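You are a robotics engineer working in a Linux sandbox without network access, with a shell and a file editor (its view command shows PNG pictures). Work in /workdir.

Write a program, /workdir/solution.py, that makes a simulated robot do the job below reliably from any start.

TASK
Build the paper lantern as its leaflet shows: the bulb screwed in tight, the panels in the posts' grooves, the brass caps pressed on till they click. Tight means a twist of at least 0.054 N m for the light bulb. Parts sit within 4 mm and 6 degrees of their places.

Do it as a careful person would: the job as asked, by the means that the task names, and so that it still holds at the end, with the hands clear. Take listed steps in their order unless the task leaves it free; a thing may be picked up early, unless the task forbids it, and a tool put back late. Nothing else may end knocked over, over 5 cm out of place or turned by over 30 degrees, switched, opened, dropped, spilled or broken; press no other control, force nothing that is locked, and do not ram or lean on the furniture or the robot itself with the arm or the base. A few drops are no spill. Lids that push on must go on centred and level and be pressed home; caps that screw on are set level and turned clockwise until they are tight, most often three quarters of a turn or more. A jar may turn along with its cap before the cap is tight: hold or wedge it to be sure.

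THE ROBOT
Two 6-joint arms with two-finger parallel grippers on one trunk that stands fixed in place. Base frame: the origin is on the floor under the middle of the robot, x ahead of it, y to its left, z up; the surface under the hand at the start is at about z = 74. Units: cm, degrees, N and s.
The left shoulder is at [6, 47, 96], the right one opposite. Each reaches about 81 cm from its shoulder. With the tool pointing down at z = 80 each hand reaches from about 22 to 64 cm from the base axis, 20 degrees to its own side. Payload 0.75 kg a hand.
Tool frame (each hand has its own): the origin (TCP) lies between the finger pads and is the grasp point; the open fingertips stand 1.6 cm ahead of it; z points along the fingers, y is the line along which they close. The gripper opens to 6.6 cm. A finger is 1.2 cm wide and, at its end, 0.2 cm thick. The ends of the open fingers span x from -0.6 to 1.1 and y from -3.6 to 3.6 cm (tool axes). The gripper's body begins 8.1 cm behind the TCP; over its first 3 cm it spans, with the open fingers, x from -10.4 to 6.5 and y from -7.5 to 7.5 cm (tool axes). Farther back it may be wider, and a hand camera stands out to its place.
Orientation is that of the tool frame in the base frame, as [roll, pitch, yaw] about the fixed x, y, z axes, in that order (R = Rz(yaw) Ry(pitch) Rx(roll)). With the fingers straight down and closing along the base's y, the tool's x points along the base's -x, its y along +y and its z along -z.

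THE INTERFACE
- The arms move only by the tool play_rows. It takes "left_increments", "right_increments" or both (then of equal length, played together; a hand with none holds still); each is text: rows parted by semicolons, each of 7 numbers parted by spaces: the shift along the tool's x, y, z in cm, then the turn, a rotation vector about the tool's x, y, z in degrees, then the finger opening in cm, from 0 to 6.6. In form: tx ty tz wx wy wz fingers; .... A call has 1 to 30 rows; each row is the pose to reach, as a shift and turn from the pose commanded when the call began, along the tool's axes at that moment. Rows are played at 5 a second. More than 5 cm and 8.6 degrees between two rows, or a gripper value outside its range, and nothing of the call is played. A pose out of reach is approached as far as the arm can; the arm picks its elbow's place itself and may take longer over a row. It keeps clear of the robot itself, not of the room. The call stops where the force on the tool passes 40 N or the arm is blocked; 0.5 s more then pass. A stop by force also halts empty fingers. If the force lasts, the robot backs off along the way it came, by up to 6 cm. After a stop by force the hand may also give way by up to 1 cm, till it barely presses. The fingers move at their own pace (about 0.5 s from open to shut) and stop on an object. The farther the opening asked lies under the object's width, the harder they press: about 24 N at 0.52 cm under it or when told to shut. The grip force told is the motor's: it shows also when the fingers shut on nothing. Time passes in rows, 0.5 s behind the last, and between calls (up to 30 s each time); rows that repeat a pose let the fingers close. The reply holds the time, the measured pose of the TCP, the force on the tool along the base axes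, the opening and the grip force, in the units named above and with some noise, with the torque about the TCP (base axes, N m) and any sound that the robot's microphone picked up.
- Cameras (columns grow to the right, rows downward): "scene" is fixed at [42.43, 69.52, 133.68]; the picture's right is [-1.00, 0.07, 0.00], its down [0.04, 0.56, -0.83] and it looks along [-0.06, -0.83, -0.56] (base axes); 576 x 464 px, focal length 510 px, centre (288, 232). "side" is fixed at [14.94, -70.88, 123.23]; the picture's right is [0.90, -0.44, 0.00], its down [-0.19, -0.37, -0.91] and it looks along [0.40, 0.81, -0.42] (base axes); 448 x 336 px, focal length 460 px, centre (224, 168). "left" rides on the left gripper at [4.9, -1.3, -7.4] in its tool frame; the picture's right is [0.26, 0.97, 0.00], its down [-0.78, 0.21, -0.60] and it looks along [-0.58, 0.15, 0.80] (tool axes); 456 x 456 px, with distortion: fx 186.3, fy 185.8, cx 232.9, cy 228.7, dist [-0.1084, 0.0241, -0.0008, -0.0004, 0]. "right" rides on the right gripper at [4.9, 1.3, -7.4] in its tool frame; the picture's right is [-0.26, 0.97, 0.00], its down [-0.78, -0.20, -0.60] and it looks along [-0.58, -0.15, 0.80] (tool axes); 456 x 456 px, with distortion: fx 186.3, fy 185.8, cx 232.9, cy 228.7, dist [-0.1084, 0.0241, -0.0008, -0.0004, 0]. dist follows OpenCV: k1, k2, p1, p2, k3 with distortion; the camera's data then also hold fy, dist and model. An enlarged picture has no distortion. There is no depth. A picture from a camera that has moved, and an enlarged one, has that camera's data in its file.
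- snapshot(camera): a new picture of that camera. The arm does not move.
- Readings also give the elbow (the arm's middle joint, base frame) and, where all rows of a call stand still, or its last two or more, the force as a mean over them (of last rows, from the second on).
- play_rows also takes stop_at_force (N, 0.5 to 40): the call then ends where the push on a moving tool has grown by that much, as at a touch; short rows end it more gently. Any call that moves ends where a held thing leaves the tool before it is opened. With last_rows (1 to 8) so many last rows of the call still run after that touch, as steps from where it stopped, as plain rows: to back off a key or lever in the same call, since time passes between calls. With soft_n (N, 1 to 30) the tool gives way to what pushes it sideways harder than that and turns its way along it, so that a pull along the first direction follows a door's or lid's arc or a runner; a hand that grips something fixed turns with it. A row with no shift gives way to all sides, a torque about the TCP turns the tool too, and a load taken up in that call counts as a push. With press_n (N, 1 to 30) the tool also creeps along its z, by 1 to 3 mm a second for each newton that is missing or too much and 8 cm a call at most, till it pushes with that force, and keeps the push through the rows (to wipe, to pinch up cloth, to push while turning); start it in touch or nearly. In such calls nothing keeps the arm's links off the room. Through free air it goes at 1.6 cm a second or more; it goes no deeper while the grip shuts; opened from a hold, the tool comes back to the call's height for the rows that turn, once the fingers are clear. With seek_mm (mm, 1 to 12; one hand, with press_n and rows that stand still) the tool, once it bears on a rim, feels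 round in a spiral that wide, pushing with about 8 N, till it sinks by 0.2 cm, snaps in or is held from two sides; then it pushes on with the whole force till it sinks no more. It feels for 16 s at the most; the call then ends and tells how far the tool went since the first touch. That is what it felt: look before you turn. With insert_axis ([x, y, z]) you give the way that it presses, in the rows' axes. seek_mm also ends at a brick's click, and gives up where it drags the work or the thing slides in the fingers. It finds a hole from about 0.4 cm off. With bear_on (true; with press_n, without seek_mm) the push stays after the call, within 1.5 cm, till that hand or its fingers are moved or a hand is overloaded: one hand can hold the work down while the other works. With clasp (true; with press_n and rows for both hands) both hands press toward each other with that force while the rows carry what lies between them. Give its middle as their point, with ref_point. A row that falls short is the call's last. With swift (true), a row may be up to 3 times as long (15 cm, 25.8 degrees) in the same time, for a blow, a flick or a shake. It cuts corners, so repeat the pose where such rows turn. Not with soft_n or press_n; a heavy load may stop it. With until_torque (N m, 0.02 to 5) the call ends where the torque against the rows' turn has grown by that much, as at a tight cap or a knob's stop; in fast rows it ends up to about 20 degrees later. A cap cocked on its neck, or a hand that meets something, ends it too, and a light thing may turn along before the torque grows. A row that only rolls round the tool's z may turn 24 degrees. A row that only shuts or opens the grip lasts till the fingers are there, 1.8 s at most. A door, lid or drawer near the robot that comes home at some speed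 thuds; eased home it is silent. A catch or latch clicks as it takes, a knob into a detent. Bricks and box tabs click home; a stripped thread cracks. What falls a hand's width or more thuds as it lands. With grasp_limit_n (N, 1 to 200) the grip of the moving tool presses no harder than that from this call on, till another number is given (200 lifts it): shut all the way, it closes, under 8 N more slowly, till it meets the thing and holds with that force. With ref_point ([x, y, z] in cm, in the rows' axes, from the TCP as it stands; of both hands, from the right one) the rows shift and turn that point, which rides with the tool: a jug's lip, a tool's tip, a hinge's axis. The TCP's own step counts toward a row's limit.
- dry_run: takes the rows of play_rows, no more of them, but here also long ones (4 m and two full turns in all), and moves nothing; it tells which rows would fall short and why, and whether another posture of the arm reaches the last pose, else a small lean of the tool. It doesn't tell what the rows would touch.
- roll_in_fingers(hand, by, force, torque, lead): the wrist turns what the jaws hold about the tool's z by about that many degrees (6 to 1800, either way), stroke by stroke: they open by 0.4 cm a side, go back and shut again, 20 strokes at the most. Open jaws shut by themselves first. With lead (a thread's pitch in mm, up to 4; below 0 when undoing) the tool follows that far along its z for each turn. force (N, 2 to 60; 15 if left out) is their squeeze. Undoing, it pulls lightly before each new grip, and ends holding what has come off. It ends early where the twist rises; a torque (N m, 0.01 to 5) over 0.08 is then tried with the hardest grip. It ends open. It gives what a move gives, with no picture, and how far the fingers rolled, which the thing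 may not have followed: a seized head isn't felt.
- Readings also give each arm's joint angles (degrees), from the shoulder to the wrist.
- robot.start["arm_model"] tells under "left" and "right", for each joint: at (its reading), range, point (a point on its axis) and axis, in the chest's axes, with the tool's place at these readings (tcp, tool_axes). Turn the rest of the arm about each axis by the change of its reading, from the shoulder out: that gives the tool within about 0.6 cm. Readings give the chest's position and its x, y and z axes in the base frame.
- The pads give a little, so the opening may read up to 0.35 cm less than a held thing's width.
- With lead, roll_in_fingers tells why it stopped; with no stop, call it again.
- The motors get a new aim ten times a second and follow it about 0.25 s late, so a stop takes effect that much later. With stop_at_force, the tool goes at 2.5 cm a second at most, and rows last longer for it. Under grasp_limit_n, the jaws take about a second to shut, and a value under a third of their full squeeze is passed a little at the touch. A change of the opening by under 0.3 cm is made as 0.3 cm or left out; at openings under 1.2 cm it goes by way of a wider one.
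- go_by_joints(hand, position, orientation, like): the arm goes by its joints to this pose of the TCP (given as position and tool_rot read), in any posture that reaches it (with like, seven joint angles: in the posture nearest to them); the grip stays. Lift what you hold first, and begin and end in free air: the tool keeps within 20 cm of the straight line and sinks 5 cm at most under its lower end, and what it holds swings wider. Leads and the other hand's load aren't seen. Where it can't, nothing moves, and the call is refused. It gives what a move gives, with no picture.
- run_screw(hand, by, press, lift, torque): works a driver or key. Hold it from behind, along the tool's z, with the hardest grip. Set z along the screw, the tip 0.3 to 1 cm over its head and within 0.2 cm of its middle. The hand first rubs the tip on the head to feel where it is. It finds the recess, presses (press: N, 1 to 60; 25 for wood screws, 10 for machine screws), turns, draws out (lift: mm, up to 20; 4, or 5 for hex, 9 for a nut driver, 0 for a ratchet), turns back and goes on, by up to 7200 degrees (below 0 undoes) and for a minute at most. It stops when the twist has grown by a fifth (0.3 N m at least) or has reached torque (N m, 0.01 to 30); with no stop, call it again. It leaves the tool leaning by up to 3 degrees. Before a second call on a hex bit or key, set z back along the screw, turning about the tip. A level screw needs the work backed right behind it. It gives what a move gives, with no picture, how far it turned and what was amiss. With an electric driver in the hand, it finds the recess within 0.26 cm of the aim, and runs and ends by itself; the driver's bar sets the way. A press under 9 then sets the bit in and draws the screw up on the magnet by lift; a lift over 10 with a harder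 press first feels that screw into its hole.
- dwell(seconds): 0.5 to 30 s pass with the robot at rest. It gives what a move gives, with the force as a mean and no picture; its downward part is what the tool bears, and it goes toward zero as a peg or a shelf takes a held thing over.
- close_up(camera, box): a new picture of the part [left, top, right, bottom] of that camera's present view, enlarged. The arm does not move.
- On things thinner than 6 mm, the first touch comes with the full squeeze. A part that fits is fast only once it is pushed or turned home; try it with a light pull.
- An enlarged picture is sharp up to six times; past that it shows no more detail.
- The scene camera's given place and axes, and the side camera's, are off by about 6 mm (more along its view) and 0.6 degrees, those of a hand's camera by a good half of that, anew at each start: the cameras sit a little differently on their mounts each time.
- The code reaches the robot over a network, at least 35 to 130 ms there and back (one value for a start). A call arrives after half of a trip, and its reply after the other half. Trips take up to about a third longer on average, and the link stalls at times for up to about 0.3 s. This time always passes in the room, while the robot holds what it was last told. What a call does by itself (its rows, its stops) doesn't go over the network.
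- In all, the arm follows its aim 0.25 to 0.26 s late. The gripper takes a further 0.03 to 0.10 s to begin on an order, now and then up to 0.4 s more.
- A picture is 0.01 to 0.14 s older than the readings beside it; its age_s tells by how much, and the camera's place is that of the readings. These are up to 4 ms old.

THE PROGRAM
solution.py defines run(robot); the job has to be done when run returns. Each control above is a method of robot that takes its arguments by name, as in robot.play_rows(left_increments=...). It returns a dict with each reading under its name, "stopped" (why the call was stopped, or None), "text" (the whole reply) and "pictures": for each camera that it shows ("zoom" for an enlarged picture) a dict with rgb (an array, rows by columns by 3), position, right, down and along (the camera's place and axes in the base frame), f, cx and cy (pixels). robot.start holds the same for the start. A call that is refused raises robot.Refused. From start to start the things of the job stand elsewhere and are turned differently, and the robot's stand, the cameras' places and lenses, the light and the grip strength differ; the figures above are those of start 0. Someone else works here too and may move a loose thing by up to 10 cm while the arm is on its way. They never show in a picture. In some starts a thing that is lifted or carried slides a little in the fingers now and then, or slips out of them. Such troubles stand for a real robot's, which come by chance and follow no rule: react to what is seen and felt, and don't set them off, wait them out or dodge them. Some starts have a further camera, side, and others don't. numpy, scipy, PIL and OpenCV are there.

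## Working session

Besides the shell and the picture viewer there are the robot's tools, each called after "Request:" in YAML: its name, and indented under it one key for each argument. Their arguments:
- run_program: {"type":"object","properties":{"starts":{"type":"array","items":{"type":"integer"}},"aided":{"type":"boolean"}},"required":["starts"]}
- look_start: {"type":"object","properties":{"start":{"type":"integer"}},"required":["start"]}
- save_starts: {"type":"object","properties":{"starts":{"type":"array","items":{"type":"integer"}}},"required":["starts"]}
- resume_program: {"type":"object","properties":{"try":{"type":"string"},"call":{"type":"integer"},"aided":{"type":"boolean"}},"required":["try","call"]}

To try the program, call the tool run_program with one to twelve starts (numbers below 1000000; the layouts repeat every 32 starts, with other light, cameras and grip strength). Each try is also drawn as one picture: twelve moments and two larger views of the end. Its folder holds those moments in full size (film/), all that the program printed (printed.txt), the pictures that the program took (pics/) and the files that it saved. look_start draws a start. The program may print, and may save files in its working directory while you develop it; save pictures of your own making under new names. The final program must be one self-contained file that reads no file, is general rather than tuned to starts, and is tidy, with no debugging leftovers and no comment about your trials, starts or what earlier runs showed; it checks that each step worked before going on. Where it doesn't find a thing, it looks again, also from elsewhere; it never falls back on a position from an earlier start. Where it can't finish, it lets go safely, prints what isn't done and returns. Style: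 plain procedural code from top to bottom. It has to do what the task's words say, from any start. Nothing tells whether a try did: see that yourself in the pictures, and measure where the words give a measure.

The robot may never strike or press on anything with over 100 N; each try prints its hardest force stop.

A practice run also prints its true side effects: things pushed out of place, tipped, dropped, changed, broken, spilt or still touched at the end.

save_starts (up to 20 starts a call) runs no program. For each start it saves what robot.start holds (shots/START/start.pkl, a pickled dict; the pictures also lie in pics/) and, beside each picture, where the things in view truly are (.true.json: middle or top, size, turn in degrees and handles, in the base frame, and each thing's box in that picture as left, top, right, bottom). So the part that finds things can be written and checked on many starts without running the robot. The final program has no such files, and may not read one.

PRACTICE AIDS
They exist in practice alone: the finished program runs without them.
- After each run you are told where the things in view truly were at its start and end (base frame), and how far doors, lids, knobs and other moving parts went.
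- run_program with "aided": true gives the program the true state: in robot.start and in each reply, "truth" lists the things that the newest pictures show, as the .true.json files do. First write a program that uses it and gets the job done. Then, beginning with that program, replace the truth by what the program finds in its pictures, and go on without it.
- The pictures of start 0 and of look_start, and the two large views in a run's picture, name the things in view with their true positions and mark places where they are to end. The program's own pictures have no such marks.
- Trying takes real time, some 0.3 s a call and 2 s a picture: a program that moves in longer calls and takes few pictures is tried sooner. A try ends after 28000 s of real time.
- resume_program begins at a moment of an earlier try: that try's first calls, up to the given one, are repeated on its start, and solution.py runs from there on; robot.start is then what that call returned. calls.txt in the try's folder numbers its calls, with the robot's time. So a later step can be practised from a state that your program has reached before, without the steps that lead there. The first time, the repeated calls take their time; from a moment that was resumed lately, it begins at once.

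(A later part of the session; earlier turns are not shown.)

View /workdir/runs/037_start25/film.png

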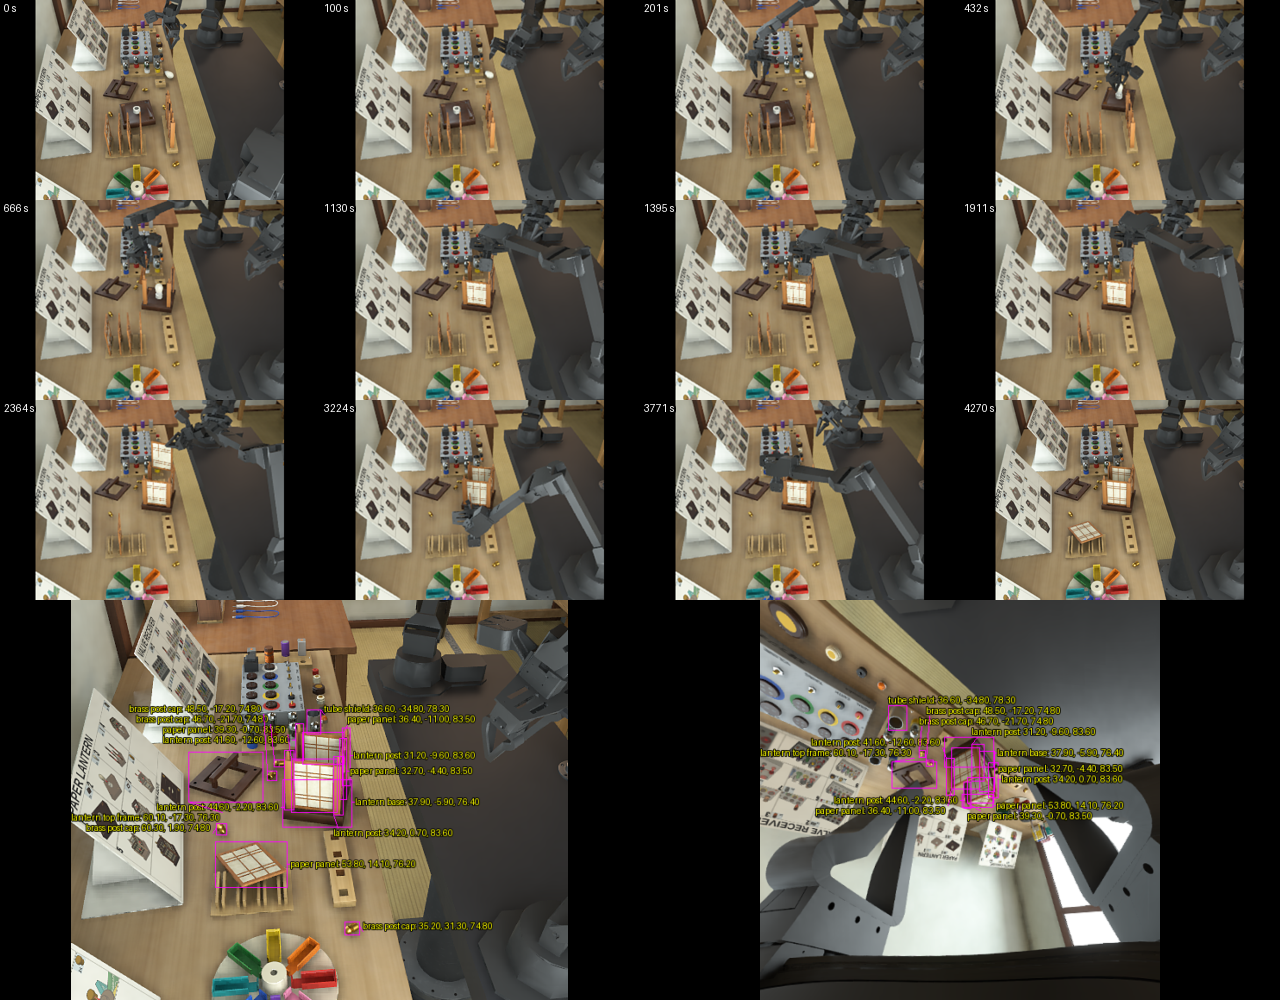

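```bash
cd /workdir && cp solution.py /workdir/dev/solution_037.py && ls runs/037_start25 && ls runs/037_start25/pics | wc -l && cat src/d_estimate.py src/e_motion.py
```

```text
calls.txt
film
film.png
pics
printed.txt
solution.py
1198


# ---------------------------------------------------------------- where things are: one Kalman filter for all
# Each frame (a shoulder, a camera, a part) has a pose on its parent and six places in the covariance.
# A hand's frame follows from its joints: their readings, a fixed offset and a small passing slack.

SLACK = 0.1 * DEG
JOINT_OFFSETS = DEG * np.array([1.2, 1.0, 0.8, 3.5, 1.5, 1.5])
PICTURE_DOUBT = np.diag([0.008 ** 2] * 3 + [(0.04 * DEG) ** 2] * 3)


def doubt(shifts, turns_deg, axes=np.eye(4)):
    """A covariance of a twist, from standard deviations along and about the given axes."""
    sizes = np.r_[np.ones(3) * shifts, np.ones(3) * turns_deg * DEG]
    return adjoint(axes) @ np.diag(sizes ** 2) @ adjoint(axes).T


def slot(cell, name):
    first = 6 * cell["slots"].setdefault(name, len(cell["slots"]))
    return slice(first, first + 6)


def set_doubt(cell, name, covariance):
    place = slot(cell, name)
    cell["doubt"][place, :] = cell["doubt"][:, place] = 0
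    cell["doubt"][place, place] = covariance


def loosen(cell, name, covariance):
    cell["doubt"][slot(cell, name), slot(cell, name)] += covariance


def set_frame(cell, name, pose, covariance, parent=None):
    cell["poses"][name], cell["parents"][name] = pose, parent
    cell["lost"].pop(name, None)
    set_doubt(cell, name, covariance)


def change_axes(cell, name, change):
    """Gives a frame new axes, which have this pose in its old ones."""
    place, carry = slot(cell, name), adjoint(inverse(change))
    cell["poses"][name] = cell["poses"][name] @ change
    cell["doubt"][place, :] = carry @ cell["doubt"][place, :]
    cell["doubt"][:, place] = cell["doubt"][:, place] @ carry.T


def lose(cell, name):
    """Notes that a part has to be sought. One that has left a hand is put out of the way, under that spot."""
    if cell["parents"][name] in HANDS:
        set_frame(cell, name, shift(*pose_of(cell, name)[:2, 3], TABLE * (name == "base")), doubt(1, 1))
    elif cell["parents"][name]:
        cell["rested"][name] = cell["poses"][name], cell["parents"][name]
    cell["lost"][name] = np.r_[pose_of(cell, name)[:2, 3], TABLE]


def copy_of(cell):
    """A cell that can be changed without changing this one."""
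    return dict(cell, doubt=cell["doubt"].copy(), arms={hand: dict(cell["arms"][hand]) for hand in HANDS},
                **{key: dict(cell[key]) for key in ("poses", "parents", "slots", "angles", "lost", "unread")})


def parts(cell, *kinds):
    return [name for name in cell["poses"] if kind_of(name) in (kinds or SHAPES)]


def joints(cell, hand):
    return cell["arms"][hand]["read"] + cell["angles"][hand + " offsets"] + cell["angles"][hand + " slack"]


def shoulder(cell, hand):
    return cell["poses"][hand + " shoulder"]


def pose_of(cell, name):
    if name is None:
        return np.eye(4)
    if name in HANDS:
        return forward(shoulder(cell, name), joints(cell, name))
    return pose_of(cell, cell["parents"][name]) @ cell["poses"][name]


def sensitivity(cell, name):
    """How the frame moves, as a twist in the base frame, with each entry of the filter."""
    if name is None:
        return np.zeros((6, len(cell["doubt"])))
    if name in HANDS:
        result = sensitivity(cell, name + " shoulder")
        twists = joint_twists(link_poses(shoulder(cell, name), joints(cell, name)))
        result[:, slot(cell, name + " offsets")] = result[:, slot(cell, name + " slack")] = twists
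        return result
    result = sensitivity(cell, cell["parents"][name])
    result[:, slot(cell, name)] += adjoint(pose_of(cell, name))
    return result


def relation(cell, seen_from, name):
    """The pose of one frame in the axes of another, and its sensitivity as a twist in its own axes."""
    pose = pose_of(cell, name)
    rows = adjoint(inverse(pose)) @ (sensitivity(cell, name) - sensitivity(cell, seen_from))
    return inverse(pose_of(cell, seen_from)) @ pose, rows


def point_doubt(cell, seen_from, name, points):
    """The largest standard deviation of any of the points on one frame against another frame."""
    rows = relation(cell, seen_from, name)[1]
    spread = rows @ cell["doubt"] @ rows.T
    levers = [adjoint(shift(*-np.array(point, float)))[:3] for point in points]
    return np.sqrt(max(np.linalg.eigvalsh(lever @ spread @ lever.T)[-1] for lever in levers))


def absorb(cell, rows, spread, information, twist=np.zeros(6)):
    """Takes in what was learned about a relation: its likeliest twist, and the information gained on it."""
    gain = cell["doubt"] @ rows.T @ np.linalg.inv(spread)
    cell["doubt"] -= gain @ (spread - np.linalg.inv(np.linalg.inv(spread) + information)) @ gain.T
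    step = gain @ twist
    cell["doubt"] = (cell["doubt"] + cell["doubt"].T) / 2 + np.diag((0.04 * step) ** 2)
    if twist.any():
        for name in cell["poses"]:
            cell["poses"][name] = cell["poses"][name] @ from_twist(step[slot(cell, name)])
        for name in cell["angles"]:
            cell["angles"][name] = cell["angles"][name] + step[slot(cell, name)]


def set_reading(cell, hand, read):
    """New joint readings. The farther a joint has turned, the less is known of its slack."""
    arm, place = cell["arms"][hand], slot(cell, hand + " slack")
    kept = np.exp(-np.abs(read - arm["read"]) / (15 * DEG))
    arm["read"] = read
    cell["angles"][hand + " slack"] = cell["angles"][hand + " slack"] * kept
    cell["doubt"][place, :] *= kept[:, None]
    cell["doubt"][:, place] *= kept
    loosen(cell, hand + " slack", np.diag((1 - kept ** 2) * SLACK ** 2))


def read_pose(reply, hand):
    roll, pitch, yaw = np.array(reply[hand + "_tool_rot"]) * DEG
    return shift(*reply[hand + "_position"]) @ turn_z(yaw) @ turn_y(pitch) @ turn_x(roll)


def listen(cell, reply):
    """Counts the caps that have snapped on and not popped off again."""
    heard = " ".join(line for line in reply["text"].splitlines() if line.startswith("heard"))
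    cell["snaps"] += heard.count("snap") + heard.count("click") - heard.count("pop")
    return reply


def note(cell, reply):
    """Takes the readings from a reply of the robot."""
    for hand in HANDS:
        set_reading(cell, hand, posture(SHOULDER[hand], read_pose(reply, hand)))
        cell["arms"][hand].update(width=reply[hand + "_width"], force=np.array(reply[hand + "_force"]))
    return listen(cell, reply)


def given_pose(picture):
    pose = shift(*picture["position"])
    left, _, right = np.linalg.svd(np.c_[picture["right"], picture["down"], picture["along"]])
    pose[:3, :3] = left @ right
    return pose


def make_view(camera, picture):
    return {"camera": camera, "rgb": picture["rgb"], "dist": picture.get("dist"),
            "focal": np.array([picture["f"], picture.get("fy", picture["f"])]),
            "centre": np.array([picture["cx"], picture["cy"]]) - 0.5, "size": np.array(picture["rgb"].shape[1::-1])}


def start_cell(robot):
    cell = {"robot": robot, "doubt": np.zeros((216, 216)), "slots": {}, "poses": {}, "parents": {}, "angles": {},
            "arms": {}, "lenses": {}, "scenery": [], "ceiling": [], "reserved": [], "lost": {},
            "unread": {}, "tried": [], "rested": {}, "fitted": {}, "snaps": 0, "random": np.random.default_rng(1)}
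    for hand in HANDS:
        read = posture(SHOULDER[hand], read_pose(robot.start, hand))
        cell["arms"][hand] = {"read": read, "aim": read, "opening": 6.6, "holds": None, "lift": 0}
        set_frame(cell, hand + " shoulder", SHOULDER[hand], doubt(0.45, 0.6))
        for name, sizes in ((" offsets", JOINT_OFFSETS), (" slack", np.full(6, SLACK))):
            cell["angles"][hand + name] = np.zeros(6)
            set_doubt(cell, hand + name, np.diag(sizes ** 2))
    for name, picture in robot.start["pictures"].items():
        camera = name + " camera"
        cell["lenses"][camera] = make_view(camera, picture)
        if name in HANDS:
            mount = inverse(read_pose(robot.start, name)) @ given_pose(picture)
            set_frame(cell, camera, mount, doubt((0.35, 0.35, 0.6), 0.35), name)
        else:
            set_frame(cell, camera, given_pose(picture), doubt((0.6, 0.6, 1.3), 0.6))
    note(cell, robot.start)
    return cell


# ---------------------------------------------------------------- keeping clear of things

FAR = 6.0
GROUND = [(np.eye(4), np.array([((20, -120, 60), (120, 120, TABLE - 0.01))])),
          (np.eye(4), np.array([((-30, -70, 70), (18.5, 70, 84))]))]


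def box_list(bodies):
    """The poses of the middles of all the bodies' boxes, and their half sizes."""
    return (np.concatenate([pose[..., None, :, :] @ shift(*boxes.mean(1).T) for pose, boxes in bodies], -3),
            np.concatenate([(boxes[:, 1] - boxes[:, 0]) / 2 for _, boxes in bodies]))


def gaps(moving, fixed, far=FAR):
    """For each of the moving bodies' stacked poses, their distance from the fixed boxes (by separating axes)."""
    (a, half_a), (b, half_b) = box_list(moving), fixed
    local = ((a[:, :, None, None, :3, 3] - b[:, None, :3, 3]) @ b[:, :3, :3])[..., 0, :]
    rough = np.linalg.norm(np.maximum(np.abs(local) - half_b, 0), axis=-1) - np.linalg.norm(half_a, axis=1)[:, None]
    n, k, m = np.nonzero(rough < far)
    own = np.swapaxes(a[n, k, :3, :3], 1, 2) @ b[m, :3, :3]
    square = np.broadcast_to(np.eye(3), own.shape)
    axes = unit(np.concatenate([square, own, np.cross(square[:, :, None], own[:, None] + 1e-7).reshape(-1, 9, 3)], 1))
    apart = (np.abs(axes @ local[n, k, m, :, None]) - np.abs(axes) @ half_b[m, :, None]
             - np.abs(axes @ np.swapaxes(own, 1, 2)) @ half_a[k, :, None])
    result = np.full(len(a), far)
    np.minimum.at(result, n, apart.max(1)[:, 0])
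    return result


def grown(bodies, margin):
    return [(pose, boxes + np.array([[-margin], [margin]])) for pose, boxes in bodies]


def holder_of(cell, name):
    while name is not None and name not in HANDS:
        name = cell["parents"][name]
    return name


def arm_at(cell, hand, q, opening=None):
    """The bodies of an arm at these joint angles, with the part that it holds."""
    arm, links = cell["arms"][hand], link_poses(shoulder(cell, hand), q)
    bodies = arm_bodies(hand, links, arm["width"] if opening is None else opening)
    return bodies + [(links[6] @ cell["poses"][name], shape_of(name)["boxes"]) for name in [arm["holds"]] if name]


def loose_bodies(cell, without=()):
    return [(pose_of(cell, name), shape_of(name)["boxes"]) for name in parts(cell)
            if name not in without and cell["parents"][name] not in without and not holder_of(cell, name)]


def room(cell, without=(), more=()):
    """The boxes of everything but the arms."""
    return box_list(GROUND + cell["scenery"] + cell["ceiling"] + loose_bodies(cell, without) + list(more))


def other_arm(cell, hand):
    return grown(arm_at(cell, OTHER[hand], joints(cell, OTHER[hand])), 2.0)


# ---------------------------------------------------------------- finding a way

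JOINT_REACH = np.array([45, 45, 35, 20, 22, 12])


def finely(way, step=1.0):
    """More postures along a way through the joints' space, so that no part of the arm goes far between two."""
    way = np.asarray(way)
    along = np.r_[0, np.cumsum(np.linalg.norm(np.diff(way, axis=0) * JOINT_REACH, axis=1) + 1e-6)]
    places = np.union1d(along, np.arange(0, along[-1], step))
    return np.stack([np.interp(places, along, joint) for joint in way.T], 1)


def straight_way(cell, hand, start, end):
    count = int(np.linalg.norm(start[:3, 3] - end[:3, 3]) / 0.7) + 3
    return posture(shoulder(cell, hand), between(start, end, np.linspace(0, 1, count)))


def find_way(cell, hand, goal, margin, fixed):
    """Postures that lead to the goal with a margin, which may be less near tight ends. None if there are none."""
    base, rng = shoulder(cell, hand), cell["random"]
    ends = np.array([joints(cell, hand), goal])
    tools = forward(base, ends)
    tight = gaps(arm_at(cell, hand, ends), fixed)

    def clear(qs):
        from_ends = np.linalg.norm((qs[:, None] - ends) * JOINT_REACH, axis=2)
        needed = np.minimum(margin, (tight - 0.15 + 0.1 * from_ends).min(1))
        return gaps(arm_at(cell, hand, qs), fixed, margin + 0.1) >= needed

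    if clear(finely(ends, 1.5)).all():
        return ends
    beside = [shift(0, 0, up) @ tools @ shift(0, 0, -back) for up in (0, 3, 7, 12, 18) for back in (0, 3, 8)][1:]
    around = (ends[0] + rng.uniform(size=(90, 1)) * (ends[1] - ends[0])
              + DEG * rng.normal((0, -18, 0, 0, 0, 0), (14, 14, 18, 20, 22, 22), (90, 6)))
    nodes = np.clip(np.concatenate([posture(base, np.concatenate(beside)), around]), *JOINT_RANGE)
    nodes = np.concatenate([ends, nodes[clear(nodes)]])
    cost = np.linalg.norm((nodes[:, None] - nodes) * JOINT_REACH, axis=2) + 4
    checked = set()
    for _ in range(500):
        before = dijkstra(cost, indices=0, return_predecessors=True)[1]
        if before[1] < 0:
            break
        route = [1]
        while route[0]:
            route.insert(0, before[route[0]])
        for a, b in zip(route, route[1:]):
            if (a, b) not in checked and not clear(finely(nodes[[a, b]], 1.5)).all():
                cost[a, b] = cost[b, a] = np.inf
                break
            checked.add((a, b))
        else:
            return nodes[route]
    return None


# ---------------------------------------------------------------- moving
# A joint trails its command: by its friction, in the direction that it last turned, and by what it
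# sags. Both grow with the lever of the hand's weight. What is left over is learned on the spot as a trim.

FRICTION = DEG * np.array([[0.11, 0.03, 0.2, 0.17, 0.22, 0.12], [0, 0.016, 0.0075, 0, 0, 0]])
SAG = DEG * np.array([[0, 0.18, 0, 0, 0, 0], [0, 0.027, 0.013, 0.06, 0.03, 0]])
STIFFNESS = np.array([43, 265, 227, 10.4, 37, 10.4]) * 100
PARKED = {"left": DEG * np.array([-55, -45, 105, 0, 100, 0]), "right": DEG * np.array([55, -45, 105, 0, 100, 0])}


def torques(links, point, force):
    return np.r_[force, np.cross(point, force)] @ joint_twists(links)


def give(cell, hand, links, force):
    """How far the joints give way when the hand exerts a force at the foot of what it holds, or at its tips."""
    held = cell["arms"][hand]["holds"]
    return torques(links, apply(links[6], cell["poses"][held][:3, 3] if held else TIPS), force) / STIFFNESS


def aim_for(cell, hand, q):
    """The command that brings an arm to a true posture."""
    arm, links = cell["arms"][hand], link_poses(shoulder(cell, hand), q)
    levers = torques(links, apply(links[6], (0, 0, -12)), Z)
    lag = arm["way"] * (FRICTION[0] + FRICTION[1] * np.abs(levers)) + SAG[0] + SAG[1] * levers
    return q - joints(cell, hand) + arm["read"] + lag + arm["trim"] + give(cell, hand, links, arm["lift"] * Z)


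def play(cell, hand, aims, opening=None, **options):
    """Sends rows that command these joint angles. Gives the robot's last reply."""
    arm = cell["arms"][hand]
    if opening is not None:
        arm["opening"] = opening
    for first in range(0, len(aims), 30):
        chunk = np.clip(aims[first:first + 30], *JOINT_ENDS)
        steps = inverse(forward(SHOULDER[hand], arm["aim"])) @ forward(SHOULDER[hand], chunk)
        rows = [np.r_[to_twist(step) / (1, 1, 1, DEG, DEG, DEG), arm["opening"]] for step in steps]
        text = "; ".join(" ".join(f"{value:.4f}" for value in row) for row in rows)
        reply = note(cell, cell["robot"].play_rows(**{hand + "_increments": text}, **options))
        arm["aim"] = chunk[-1]
        reply["stopped"] = reply["stopped"] or "out of reach" in reply["text"]
        if reply["stopped"]:
            restate_aim(cell, hand)
        if arm["holds"] and arm["width"] < 0.2:
            name, arm["holds"], arm["lift"] = arm["holds"], None, 0
            lose(cell, name)
            raise RuntimeError(f"{name} is no longer in the hand")
        if reply["stopped"]:
            break
    return reply


def restate_aim(cell, hand):
    """After the robot has moved or stopped by itself, commands the pose at which the hand is."""
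    arm = cell["arms"][hand]
    arm.update(trim=np.zeros(6), way=np.zeros(6), goal=joints(cell, hand))
    arm["aim"] = np.clip(aim_for(cell, hand, arm["goal"]), *JOINT_ENDS)
    tool = forward(SHOULDER[hand], arm["aim"])
    angles = np.insert(arm["aim"] * JOINT_SIGN[hand] / DEG, 2, 0)
    orientation = Rotation.from_matrix(tool[:3, :3]).as_euler("xyz", True)
    try:
        note(cell, cell["robot"].go_by_joints(hand=hand, position=tool[:3, 3].tolist(),
                                              orientation=orientation.tolist(), like=angles.tolist()))
    except cell["robot"].Refused:
        pass


def follow(cell, hand, way, pace=3.0, hold=0, **options):
    """Moves along a way of true postures, by about pace cm a row. Gives the robot's last reply."""
    arm = cell["arms"][hand]
    way = finely(way, 0.5)
    aims, arm["goal"] = [arm["aim"]], way[-1]
    for before, q in zip(way, way[1:]):
        arm["way"] = np.clip(arm["way"] + (q - before) / (0.05 * DEG), -1, 1)
        arm["trim"] = arm["trim"] * np.exp(-np.abs(q - before).max() / (30 * DEG))
        aims.append(aim_for(cell, hand, q))
    tools = forward(SHOULDER[hand], np.array(aims))
    steps = np.abs(np.diff(aims, axis=0)).max(1) / (2.0 * DEG)
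    for k, step in enumerate(inverse(tools[:-1]) @ tools[1:]):
        twist = to_twist(step)
        steps[k] = max(steps[k], np.linalg.norm(twist[:3]), np.linalg.norm(twist[3:]) / (1.8 * DEG)) + 1e-9
    along = np.r_[0, np.cumsum(steps)]
    count = int(along[-1] / pace) + 1
    share = np.arange(1, count + 1) / count
    places = np.r_[share - 0.5 * np.sin(2 * np.pi * share) / (2 * np.pi), np.ones(hold)] * along[-1]
    return play(cell, hand, np.stack([np.interp(places, along, joint) for joint in np.array(aims).T], 1), **options)


def go_straight(cell, hand, pose, pace=1.5, **options):
    return follow(cell, hand, straight_way(cell, hand, pose_of(cell, hand), pose), pace, **options)


def push(cell, hand, steps, pace=0.8, **options):
    """Goes on from the last goal through tool poses, each with a force that the hand exerts if it is held there."""
    qs = [posture(shoulder(cell, hand), tool) for tool, _ in steps]
    way = [q + give(cell, hand, link_poses(shoulder(cell, hand), q), force) for q, (_, force) in zip(qs, steps)]
    return follow(cell, hand, [cell["arms"][hand]["goal"]] + way, pace, **options)


def borne(cell, hand):
    """Whether something pushes the hand up harder than the joints' friction explains."""
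    return cell["arms"][hand]["force"][2] > 9


def settle(cell, hand, pose, tolerance=0.2, point=(0, 0, 0), tries=4):
    """Brings a point of the tool, in free air, to where it is with the tool at this pose."""
    arm, goal = cell["arms"][hand], posture(shoulder(cell, hand), pose)
    reply = go_straight(cell, hand, pose, 1.2)
    for _ in range(tries):
        there = np.linalg.norm(apply(pose_of(cell, hand), point) - apply(pose, point)) < tolerance
        if there or reply["stopped"] or borne(cell, hand):
            break
        miss = goal - joints(cell, hand)
        arm["trim"] = arm["trim"] + np.clip(0.5 * miss, -0.5 * DEG, 0.5 * DEG)
        reply = follow(cell, hand, [joints(cell, hand), goal], 1.5)


def set_fingers(cell, hand, opening, **options):
    return play(cell, hand, np.array([cell["arms"][hand]["aim"]] * 3), opening, **options)


def travel(cell, hand, goal, pace=3.0, **options):
    """Goes to a posture round all that is known. Tells whether the hand got there."""
    for margin in (2.5, 1.6, 1.0):
        way = find_way(cell, hand, goal, margin, room(cell, more=other_arm(cell, hand)))
        if way is not None:
            return not follow(cell, hand, way, pace * min(1, margin / 2), **options)["stopped"]
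    return False


def make_room(cell, hand, postures):
    """Parks the other arm if this one, on its way through these postures, would come near it."""
    way = finely(np.concatenate([[joints(cell, hand)], postures]), 4.0)
    if gaps(arm_at(cell, hand, way), box_list(other_arm(cell, hand))).min() < 3:
        travel(cell, OTHER[hand], PARKED[OTHER[hand]])
```

```bash
cd /workdir && cat src/h_grips.py src/i_handling.py
```

```text
# ---------------------------------------------------------------- ways to hold the parts
# A grip is a pose of the tool in the part's axes. A cap that is taken askew turns as the fingers
# shut, so each grip has a second pose for when it is held. Ease is the opposite of cost.

BACK, SPARE, LIFT = 4.5, 0.9, 4.5
LAST_RESORT = 15.0
SLANT = {"bulb": 0.55, "cap": 0.12}


def grip_set(kind, grips, cost, width, squeeze=200, held=None):
    body = [(grips, np.concatenate([body_boxes(hand) for hand in HANDS]))]
    keep = gaps(body, box_list([(np.eye(4), SHAPES[kind]["boxes"])])) > 0.7
    return {"taken": grips[keep], "held": (grips if held is None else held)[keep], "cost": cost[keep],
            "width": (width + 0 * cost)[keep], "squeeze": squeeze}


def base_grips():
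    azimuth, lean = combinations(all_round(24), np.array([0, 15, 30, 45, 57]) * DEG)
    low_edge = FINGER_TIP * np.cos(lean) + 0.6 * np.sin(lean)
    grips = shift(0, 0, BASE_TOP + 0.4 + low_edge) @ tool_turn(azimuth, lean) @ shift(-0.3, 0, 0)
    grips[:, :2, 3] -= 0.5 * grips[:, :2, 2]
    return grip_set("base", grips, (lean / (35 * DEG)) ** 2, 3.15)


def post_grips():
    height, azimuth, lean = combinations([8, 9.5, 11, 12.5, 14], all_round(4), np.arange(-60, 71, 10) * DEG)
    cost = ((height - 9) / 4) ** 2 + ((np.abs(lean) - 40 * DEG) / (30 * DEG)) ** 2 + 1.0 * (lean <= 0)
    return grip_set("post", shift(0, 0, height) @ tool_turn(azimuth, lean) @ shift(-0.3, 0, 0), cost, 1.6)


def panel_grips():
    along, azimuth, lean = combinations(np.arange(-3.75, 3.8, 0.75), all_round(2), np.arange(-70, 71, 10) * DEG)
    grips = turn_z(azimuth) @ shift(along, 0, PANEL_HEIGHT - 0.3) @ tool_turn(0, lean) @ shift(-0.3, 0, 0)
    return grip_set("panel", grips, (along / 3.5) ** 2 + (lean / (60 * DEG)) ** 2 + 0.5 * (lean < -20 * DEG), 0.5)


def frame_grips():
    azimuth, lean = combinations(all_round(2), np.arange(-30, 61, 10) * DEG)
    grips = shift(0, 0, HANDLE_TOP - 0.6) @ tool_turn(azimuth, lean) @ shift(-0.3, 0, 0)
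    return grip_set("frame", grips, ((lean - 15 * DEG) / (35 * DEG)) ** 2, 1.22)


def round_grips(kind, heights, pulls, skews):
    """Grips all round a body of revolution; and, for one that lies, grips that are askew to it."""
    leans = np.arange(-130, 131, 10) * DEG
    sideways = all_round(24)[np.abs(np.sin(all_round(24))) < SLANT[kind]]
    height, azimuth, lean, skew = np.c_[combinations(heights, all_round(24), leans, [0]),
                                        combinations(heights, sideways, leans, np.array(skews) * DEG)]
    width = 2 * np.interp(height + 0.5, *SHAPES[kind]["profile"].T[::-1]) + 2 * np.abs(skew)
    grips = tool_turn(azimuth, lean) @ shift(-0.3, 0, -np.interp(height, heights, pulls))
    return shift(0, 0, height), skew, grips, width


def cap_grips():
    middle, skew, grips, width = round_grips("cap", [1.3], [0.95], np.r_[-120:-14:15, 15:121:15])
    endways = np.abs(skew) > 50 * DEG
    return grip_set("cap", middle @ turn_x(skew) @ grips, (wrap(skew, np.pi / 2) / (20 * DEG)) ** 2 + 2 * endways,
                    np.where(endways, 2.7 + 0.4 * np.abs(np.cos(skew)), width),
                    held=middle @ turn_x(endways * np.sign(skew) * np.pi / 2) @ grips)


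def bulb_grips():
    middle, skew, grips, width = round_grips("bulb", [1.0, 2.5, 3.9, 5.3], [0.9, 0.65, 0.45, 0.4], [-30, -15, 15, 30])
    cost = (skew / (15 * DEG)) ** 2 + ((middle[:, 2, 3] - 4.8) / 2.5) ** 2
    return grip_set("bulb", middle @ turn_x(skew) @ grips, cost, width, 12)


GRIPS = {"base": base_grips(), "post": post_grips(), "panel": panel_grips(), "frame": frame_grips(),
         "cap": cap_grips(), "bulb": bulb_grips()}


def clearance(cell, hand, tools, opening, fixed):
    """The room that an arm has at these tool poses. The fingertips may come right down to the table."""
    base = shoulder(cell, hand)
    bodies = arm_bodies(hand, link_poses(base, posture(base, tools)), opening)
    lowered = np.concatenate([shift(0, 0, -0.8) @ fixed[0][:1], fixed[0][1:]]), fixed[1]
    return np.minimum(gaps(bodies[:-2], fixed, 2.0) - 0.5, gaps(bodies[-2:], lowered, 1.5))


def reach_ease(cell, hand, tools, rise, least_elbow):
    """How far from the limits of its joints an arm is at these tool poses, above them and behind them."""
    qs = posture(shoulder(cell, hand), np.array([tools, shift(0, 0, rise) @ tools, tools @ shift(0, 0, -BACK)]))
    bend = np.minimum(joint_room(qs), qs[..., 2] - least_elbow).min(0) / DEG
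    lean = np.arccos(np.clip(-tools[..., 2, 2], -1, 1)) / DEG
    costs = (np.maximum(15 - bend, 0) / 8) ** 2 + (lean / 70) ** 4 + LAST_RESORT * ((bend < 1) | (lean > 78))
    return np.where((bend > -2) & (lean < 82), -costs, -np.inf)


def passing_room(cell, hand, name, tools, widths, rise, most):
    """The least room that an arm has as it comes to and leaves each of the first so many different tool poses."""
    keys = (tools.reshape(-1, 16) @ np.sin(np.arange(1, 17) ** 2) + widths).round(10)
    _, first, same_as = np.unique(keys, return_index=True, return_inverse=True)
    fixed, free = room(cell, [name]), np.full(len(first), -1.0)
    free[np.argsort(first)[:most]] = 1.5
    for up, back in ((0, 0), (0, 0.5), (0, 1), (0.33, 0), (0.66, 0), (1, 0)):
        left = first[free > -0.3]
        if len(left):
            passing = shift(0, 0, up * rise) @ tools[left] @ shift(0, 0, -back * BACK)
            here = clearance(cell, hand, passing, widths[left] + SPARE * (up == 0), fixed)
            free[same_as[left]] = np.minimum(free[same_as[left]], here)
    return free[same_as]


def ease(cell, hand, name, places, state, before, rise=LIFT, most=1200):
    """For each place of a part and each grip, how easily a hand comes and goes there, added to an ease before.

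    Only the most promising at each place are tried for room; with most = 0, what stands in the way is disregarded.
    """
    grips, widths = GRIPS[kind_of(name)][state], GRIPS[kind_of(name)]["width"]
    if holder_of(cell, name):
        grips, widths = inverse(cell["poses"][name])[None], np.array([cell["arms"][hand]["width"]])
    result = np.zeros((len(places), len(grips))) + before
    slant, down = np.abs(places[:, 2, :3] @ grips[:, :3, 1].T), places[:, 2, :3] @ grips[:, :3, 2].T < -0.2
    level = slant < (0.6 if len(grips) == 1 else SLANT.get(kind_of(name), 0.12))
    place, grip = np.nonzero(np.isfinite(result) & down & level)
    tools = places[place] @ grips[grip]
    reach = reach_ease(cell, hand, tools, rise, 25 * DEG if state == "taken" else 35 * DEG)
    score = result[place, grip] + reach - (slant[place, grip] / 0.25) ** 2
    best = np.lexsort((-score, place))
    best = best[np.isfinite(score[best])]
    rank = np.arange(len(best)) - np.searchsorted(place[best], place[best])
    best = best[np.argsort(2 * np.log1p(rank) - score[best])]
    free = np.full(len(best), 1.5)
    if most:
        free = passing_room(cell, hand, name, tools[best], widths[grip[best]], rise, most)
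    best, free = best[free > -0.3], free[free > -0.3]
    result[:] = -np.inf
    result[place[best], grip[best]] = score[best] - (np.maximum(1.2 - free, 0) / 0.6) ** 2 - LAST_RESORT * (free < 0.1)
    return result


def as_if_loose(cell, name):
    return dict(cell, parents={**cell["parents"], name: None})


def lift_for(cell, name):
    """How far a part has to be lifted to be free."""
    return RISE[kind_of(name)] if cell["parents"][name] == "base" else LIFT


def ease_of_taking(cell, hand, name):
    """For each grip, how easily a hand takes a part where it is. Grips like those tried before count less."""
    if holder_of(cell, name):
        return np.array([0 if holder_of(cell, name) == hand else -np.inf])
    grips, pose = GRIPS[kind_of(name)], pose_of(cell, name)
    repeats = sum(np.linalg.norm((pose @ grips["taken"] - tool) * (3, 3, 3, 1), axis=(1, 2)) < 2
                  for by, tool in cell["tried"] if by == hand and np.linalg.norm((tool - pose)[:3, 3]) < 15)
    return ease(cell, hand, name, pose[None], "taken", -grips["cost"] - 3 * repeats, lift_for(cell, name))[0]


def best_move(cell, name, places, costs=0, rise=LIFT):
    """The easiest way to carry a part to one of the places: its ease, the hand, the grip's and the place's index."""
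    moves = []
    for hand in HANDS:
        before = ease_of_taking(cell, hand, name) - np.reshape(costs, (-1, 1))
        scores = ease(cell, hand, name, places, "held", before, rise)
        place, grip = np.unravel_index(np.argmax(scores), scores.shape)
        moves.append((scores[place, grip], hand, grip, place))
    return max(moves, key=lambda move: move[0])


# ---------------------------------------------------------------- where the parts belong, in the base's axes

GROOVE_TOP = POST_TOP - BASE_TOP
OVER_PINS = GROOVE_TOP + 2.6
BULB_TIGHT, BULB_LEAD = 3.04, 0.28


def post_place(corner):
    """A post at a corner, its grooves facing its neighbours."""
    return shift(*PITCH * CORNERS[corner], HOLE_FLOOR) @ turn_z(np.pi + corner * np.pi / 2)


def panel_place(side, flip=0, along=0, across=0, height=0, swing=0, end=1):
    """A panel on a side. One of its ends is shifted toward its post and outward; the other swings out."""
    return (turn_z(side * np.pi / 2) @ shift(end * (PANEL_HALF + along), PITCH + across, BASE_TOP + height)
            @ turn_z(-end * swing) @ shift(-end * PANEL_HALF, 0, 0) @ turn_z(flip * np.pi))


# In the leaflet's order: for each seat of a kind, the poses at which a hand may let go of the part.
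GOALS = {"bulb": [shift(0, 0, SOCKET_TOP - 0.9) @ turn_z(all_round(24))],
         "post": [post_place(corner)[None] for corner in range(4)],
         "panel": [panel_place(side, np.arange(6) % 2, height=np.repeat([0, 2, 4], 2)) for side in range(4)],
         "frame": [shift(0, 0, POST_TOP) @ turn_z(all_round(4))],
         "cap": [shift(x, y, POST_TOP + PLATE) @ turn_z(all_round(24)) for x, y in PITCH * CORNERS]}
RISE = {"bulb": LIFT, "post": LIFT, "panel": OVER_PINS, "frame": LIFT, "cap": 3.0}


def seat(cell, local):
    """Carries a pose, or a stack of them, from the base's axes to the room's."""
    return pose_of(cell, "base") @ local


def drop_costs(goals):
    return goals[:, 2, 3] - goals[0, 2, 3]


# ---------------------------------------------------------------- taking, carrying and letting go

WEIGHT = {"frame": 1.0, "base": 6.5}
RELAY_COST = 3.5
TABLE_EDGE = -8.0
RESTS = {"cap": np.r_[turn_z(all_round(12)) @ LYING["cap"], turn_z(all_round(12))],
         "bulb": turn_z(all_round(12)) @ LYING["bulb"], "frame": turn_z(all_round(12))}


def go_to(cell, hand, tool, **options):
    """Brings the tool to a pose through free air, with the other arm out of the way."""
    q = posture(shoulder(cell, hand), tool)
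    make_room(cell, hand, [q])
    insist(travel(cell, hand, q, **options) or (
        travel(cell, OTHER[hand], PARKED[OTHER[hand]]) and travel(cell, hand, q, **options)), "no free way")


def widest_opening(cell, hand, name, tool, width):
    """An opening that leaves the fingers as much room outside as inside."""
    spares = np.arange(SPARE, 2.3, 0.2)
    free = clearance(cell, hand, np.array([tool] * len(spares)), width + spares, room(cell, [name]))
    return min(6.6, width + spares[np.argmax(np.minimum(free + 0.1, spares / 2) + 0.05 * spares)])


def reach_for(cell, hand, name, grip, width):
    """Looks at a part once more from close by and puts the open fingers round it."""
    planned = pose_of(cell, name) @ grip
    go_to(cell, hand, planned @ shift(0, 0, -BACK), opening=widest_opening(cell, hand, name, planned, width), hold=1)
    seen = sharpen(cell, name, hand, [grip[:3, 3]], 0.12, [name], rounds=3)[name]
    if seen == 0 or (not seen and cell["parents"][name] is None):
        lose(cell, name)
    insist(seen, f"{name} is not where it was")
    tool = pose_of(cell, name) @ grip
    insist(np.linalg.norm(tool - planned) < 1.5, f"{name} has moved")
    make_room(cell, hand, [posture(shoulder(cell, hand), tool)])
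    settle(cell, hand, tool @ shift(0, 0, -2.8), 0.25)
    settle(cell, hand, tool, 0.2, tries=2)
    insist(np.linalg.norm((pose_of(cell, hand) - tool)[:3, 3]) < 1, "the fingers have met something")
    if borne(cell, hand):
        cell["arms"][hand]["trim"] = np.zeros(6)
        go_straight(cell, hand, shift(0, 0, max((pose_of(cell, hand) - tool)[2, 3], 0) + 0.05) @ tool)


def shut_on(cell, hand, name, grip):
    """Shuts the fingers on the part between them, which is then taken to move with the hand."""
    holding = GRIPS[kind_of(name)]
    taken, held = holding["taken"][grip], holding["held"][grip]
    tool = pose_of(cell, name) @ taken
    set_fingers(cell, hand, 0, grasp_limit_n=holding["squeeze"])
    miss = to_twist(inverse(pose_of(cell, hand)) @ tool) * (1, 0, 1, 0, 1, 0)
    if cell["parents"][name] in (None, "racks"):
        cell["rested"][name] = cell["poses"][name], cell["parents"][name]
    set_frame(cell, name, from_twist(miss) @ inverse(held), doubt(0.01, 0.1), hand)
    loosen(cell, name, slide_doubt(cell, name, 0.15, 2))
    if kind_of(name) in LYING:
        askew = max(abs(held[2, 1]), abs(taken[2, 1] - held[2, 1]))
        loosen(cell, name, doubt(0.03, (2, 2, 4 + 30 * askew * (askew < 0.7)), held))
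    cell["arms"][hand].update(holds=name, lift=WEIGHT.get(name, 0))


def take_hold(cell, hand, name, grip):
    taken, width = (GRIPS[kind_of(name)][key][grip] for key in ("taken", "width"))
    cell["tried"] = cell["tried"][-3:] + [(hand, pose_of(cell, name) @ taken)]
    reach_for(cell, hand, name, taken, width)
    shut_on(cell, hand, name, grip)


def lift(cell, hand, rise):
    """Lifts what the hand has taken, and looks how it sits in the fingers."""
    go_straight(cell, hand, shift(0, 0, rise) @ pose_of(cell, hand), 1.2, hold=1)
    line_up(cell, hand, None, shape_of(cell["arms"][hand]["holds"])["boxes"][0], 0.25)


def pick_up(cell, hand, name, grip):
    rise = lift_for(cell, name)
    take_hold(cell, hand, name, grip)
    lift(cell, hand, rise)
    cell["tried"] = []


def let_go(cell, hand, pose, covariance, parent=None):
    """Opens the fingers and draws back. The part is taken to be at this pose."""
    arm = cell["arms"][hand]
    name, tool = arm["holds"], pose_of(cell, hand)
    arm.update(holds=None, lift=0)
    set_frame(cell, name, pose, covariance, parent)
    set_fingers(cell, hand, widest_opening(cell, hand, name, tool, arm["width"] + 0.2))
    go_straight(cell, hand, tool @ shift(0, 0, -BACK))


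def tool_for(cell, hand, place):
    """The tool's pose that brings the held part to a place."""
    return place @ inverse(cell["poses"][cell["arms"][hand]["holds"]])


def bring_over(cell, hand, place, rise=LIFT):
    go_to(cell, hand, tool_for(cell, hand, shift(0, 0, rise) @ place), hold=1)
    make_room(cell, hand, [posture(shoulder(cell, hand), tool_for(cell, hand, place))])


def hover(cell, hand, place, tolerance=0.2, tries=3):
    """Brings the held part to a place in free air."""
    settle(cell, hand, tool_for(cell, hand, place), tolerance, cell["poses"][cell["arms"][hand]["holds"]][:3, 3], tries)


def ease_in(cell, hand, *steps, pace=0.8):
    """Goes on through places of the held part, each with the force that it exerts if it is held up there."""
    return push(cell, hand, [(tool_for(cell, hand, place), force) for place, force in steps], pace)


def line_up(cell, hand, onto, points, tolerance, others=(), afresh=False):
    """Looks at the held part, and at what it goes onto, till some points of it are known well against that.

    Where the cameras at hand do not suffice, the other hand comes to look. Afresh, the hand's own camera,
    which may have mistaken an edge, is asked last. A part that may lie anywhere can be put down unseen.
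    """
    name = cell["arms"][hand]["holds"]
    axis = cell["poses"][name][:3, 2]
    loosen(cell, name, slide_doubt(cell, name, 0.15, 3))
    if onto:
        loosen(cell, "base", doubt((0.1, 0.1, 0), (0, 0, 0.7)))
    names = [onto] * bool(onto) + list(others) + [name]
    working = grown(arm_at(cell, hand, joints(cell, hand)), 5)
    if afresh:
        loosen(cell, name, slide_doubt(cell, name, 0.6, 8))
        sharpen(cell, name, onto, points, tolerance, names, OTHER[hand], working, 3, [hand + " camera"])
    seen = sharpen(cell, name, onto, points, tolerance, names)
    if not seen[name]:
        loosen(cell, name, slide_doubt(cell, name, 0.5, 20))
    if not seen[name] or seen.get(onto) == 0 or point_doubt(cell, onto, name, points) > 2 * tolerance:
        again = sharpen(cell, name, onto, points, tolerance, names, OTHER[hand], working, 3)
        if onto and seen[onto] == again[onto] == 0:
            lose(cell, "base")
        insist(not onto or "base" not in cell["lost"], "the base has moved")
        insist(seen[name] or again[name] or (not onto and kind_of(name) in RESTS), f"{name} is not seen in the hand")
    insist(cell["poses"][name][:3, 2] @ axis > 0.7, f"{name} lies the other way round in the hand")


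def on_table(cell):
    return [name for name in parts(cell, "base", *RESTS) if cell["parents"][name] is None]


def lower_onto(cell, hand, place):
    """Brings the held part down on a free place."""
    name = cell["arms"][hand]["holds"]
    check_places(cell, [other for other in on_table(cell) if np.linalg.norm((pose_of(cell, other) - place)[:2, 3])
                        < 11 + sum(np.abs(shape_of(part)["boxes"][..., :2]).max() for part in (name, other))])
    others = box_list(GROUND[1:] + loose_bodies(cell, ["racks"] * (kind_of(name) not in RESTS)))
    insist(gaps([(place[None], shape_of(name)["boxes"])], others)[0] > 0, f"the place for {name} is taken")
    bring_over(cell, hand, place)
    line_up(cell, hand, None, [(0, 0, 0)], 0.2)
    hover(cell, hand, shift(0, 0, 1.2) @ place, 0.3)
    ease_in(cell, hand, (place, -(1 + cell["arms"][hand]["lift"]) * Z))


def put_down(cell, hand, place):
    name = cell["arms"][hand]["holds"]
    lower_onto(cell, hand, place)
    let_go(cell, hand, place, resting_doubt(name, place, 0.4, 6))
    sharpen(cell, name, hand, [(0, 0, 0)], 0.15, [name], rounds=2)


def regrip(cell, hand, grip, place):
    """Stands the held part on the table and shifts the fingers on it, opened so little that it cannot fall."""
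    arm = cell["arms"][hand]
    name = arm["holds"]
    lower_onto(cell, hand, place)
    upright = levelled(pose_of(cell, name), place[2, 3])
    upright[:2, 3] += (pose_of(cell, hand)[:2, 3] - upright[:2, 3]) @ np.outer(*[pose_of(cell, hand)[:2, 1]] * 2)
    arm["holds"] = None
    set_frame(cell, name, upright, resting_doubt(name, upright, 0.2, 2))
    set_fingers(cell, hand, arm["width"] + 0.8)
    go_straight(cell, hand, upright @ GRIPS[kind_of(name)]["taken"][grip], 0.8)
    shut_on(cell, hand, name, grip)
    lift(cell, hand, LIFT)


def table_spots(cell, step):
    """Points of the table before the leaflets that things may be put on."""
    return apply(pose_of(cell, "racks"), grid_points(np.arange(-5, 27, step), np.arange(-39, 9, step), [0]))


def resting_places(cell, name, margin, count):
    """Some poses at which a part may be put down, a margin away from everything else."""
    rests = RESTS.get(kind_of(name), turn_z(all_round(12)))
    places = (shift(*table_spots(cell, 1.5).T)[:, None] @ rests).reshape(-1, 4, 4)
    places = cell["random"].permutation(places)[:5 * count]
    fixed = box_list(cell["scenery"] + loose_bodies(cell, [name]) + cell["reserved"])
    return places[gaps([(places, shape_of(name)["boxes"])], fixed, margin + 0.1) > margin][:count]


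def onward_ease(cell, name, places, goals, worth, rise):
    """For each of the places, how easily a part gets from there to one of the goals, each of which has a worth."""
    loose, before, results = as_if_loose(cell, name), worth[:, None] - GRIPS[kind_of(name)]["cost"], []
    for hand in HANDS:
        at_goal = ease(loose, hand, name, goals, "held", before, rise, 2000).max(0)
        results.append(ease(loose, hand, name, places, "taken", at_goal, most=3000).max(1))
    return np.max(results, 0) - RELAY_COST


def best_relay(cell, name, goals, later):
    """The best move to a place on the table, from where the part can go on to a goal in a later cell."""
    best, taking = (-np.inf, None, None, None), [ease_of_taking(cell, hand, name) for hand in HANDS]
    for margin, count, further in ((4, 300, 0), (2.5, 500, 0), (1.5, 800, 1), (1, 1200, 2)):
        enough = best[0] > np.max(taking) - (3 + further) * RELAY_COST or np.max(taking) == -np.inf
        places = [] if enough else resting_places(cell, name, margin, count)
        if len(places):
            putting = np.array([ease(cell, hand, name, places, "held", before, most=2000)
                                for hand, before in zip(HANDS, taking)])
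            worth = onward_ease(later, name, places, goals, np.zeros(len(goals)), RISE[kind_of(name)])
            for _ in range(further):
                worth = np.maximum(worth, onward_ease(later, name, places, places, worth - RELAY_COST, LIFT))
            near_edge = np.maximum(TABLE_EDGE + 11 - (inverse(pose_of(cell, "racks")) @ places)[:, 0, 3], 0)
            scores = putting + (worth - near_edge / 4)[:, None]
            hand, k, grip = np.unravel_index(np.argmax(scores), scores.shape)
            best = max(best, (scores[hand, k, grip], HANDS[hand], grip, places[k]), key=lambda move: move[0])
    return best


def best_regrip(cell, name, goals):
    """The best place on the table to stand a held post or panel on, and the grip near the present one to change to."""
    hand, grips, loose = holder_of(cell, name), GRIPS[kind_of(name)], as_if_loose(cell, name)
    change, places = cell["poses"][name] @ grips["taken"], resting_places(cell, name, 2.5, 400)
    near = (np.linalg.norm(change[:, :3, 3], axis=1) < 2.5) & (change[:, 1, 1] > 0.9)
    before = np.where(near, -grips["cost"], -np.inf) - drop_costs(goals)[:, None]
    at_goal = ease(loose, hand, name, goals, "held", before, RISE[kind_of(name)]).max(0)
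    scores = ease(loose, hand, name, places, "taken", ease(cell, hand, name, places, "held", 0) + at_goal)
    k, grip = np.unravel_index(np.argmax(scores), scores.shape)
    return scores[k, grip] - 2 * RELAY_COST, hand, grip, places[k]


def fetch(cell, name, goals):
    """Takes a part so that it can be brought to one of the goals, if need be by way of a place on the table.

    Gives the hand that has it and the goal's index.
    """
    kind = kind_of(name)
    for _ in range(10):
        locate_lost(cell)
        holder = holder_of(cell, name)
        score, hand, grip, goal = best_move(cell, name, goals, drop_costs(goals), RISE[kind])
        relay = (-np.inf,)
        if kind in RESTS and score < -1.5 * RELAY_COST:
            relay = best_relay(cell, name, goals, cell)
        elif holder and score < -LAST_RESORT:
            relay = best_regrip(cell, name, goals)
        if holder and relay[0] > score and kind in RESTS:
            put_down(cell, holder, relay[3])
        elif holder and relay[0] > score:
            regrip(cell, holder, *relay[2:])
        elif holder and score > -np.inf:
            return holder, goal
        elif holder:
            tools = tool_for(cell, holder, goals)
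            free = np.minimum(clearance(cell, holder, tools, cell["arms"][holder]["width"], room(cell)),
                              10 * joint_room(posture(shoulder(cell, holder), tools)))
            insist(free.max() > -0.2, f"{name} is held so that it cannot be put anywhere")
            return holder, np.argmax(free)
        else:
            score, hand, grip = max((score, hand, grip), relay[:3], key=lambda move: move[0])
            insist(score > -np.inf, f"{name} is out of reach")
            pick_up(cell, hand, name, grip)
    raise RuntimeError(f"{name} cannot be brought to its place")
```

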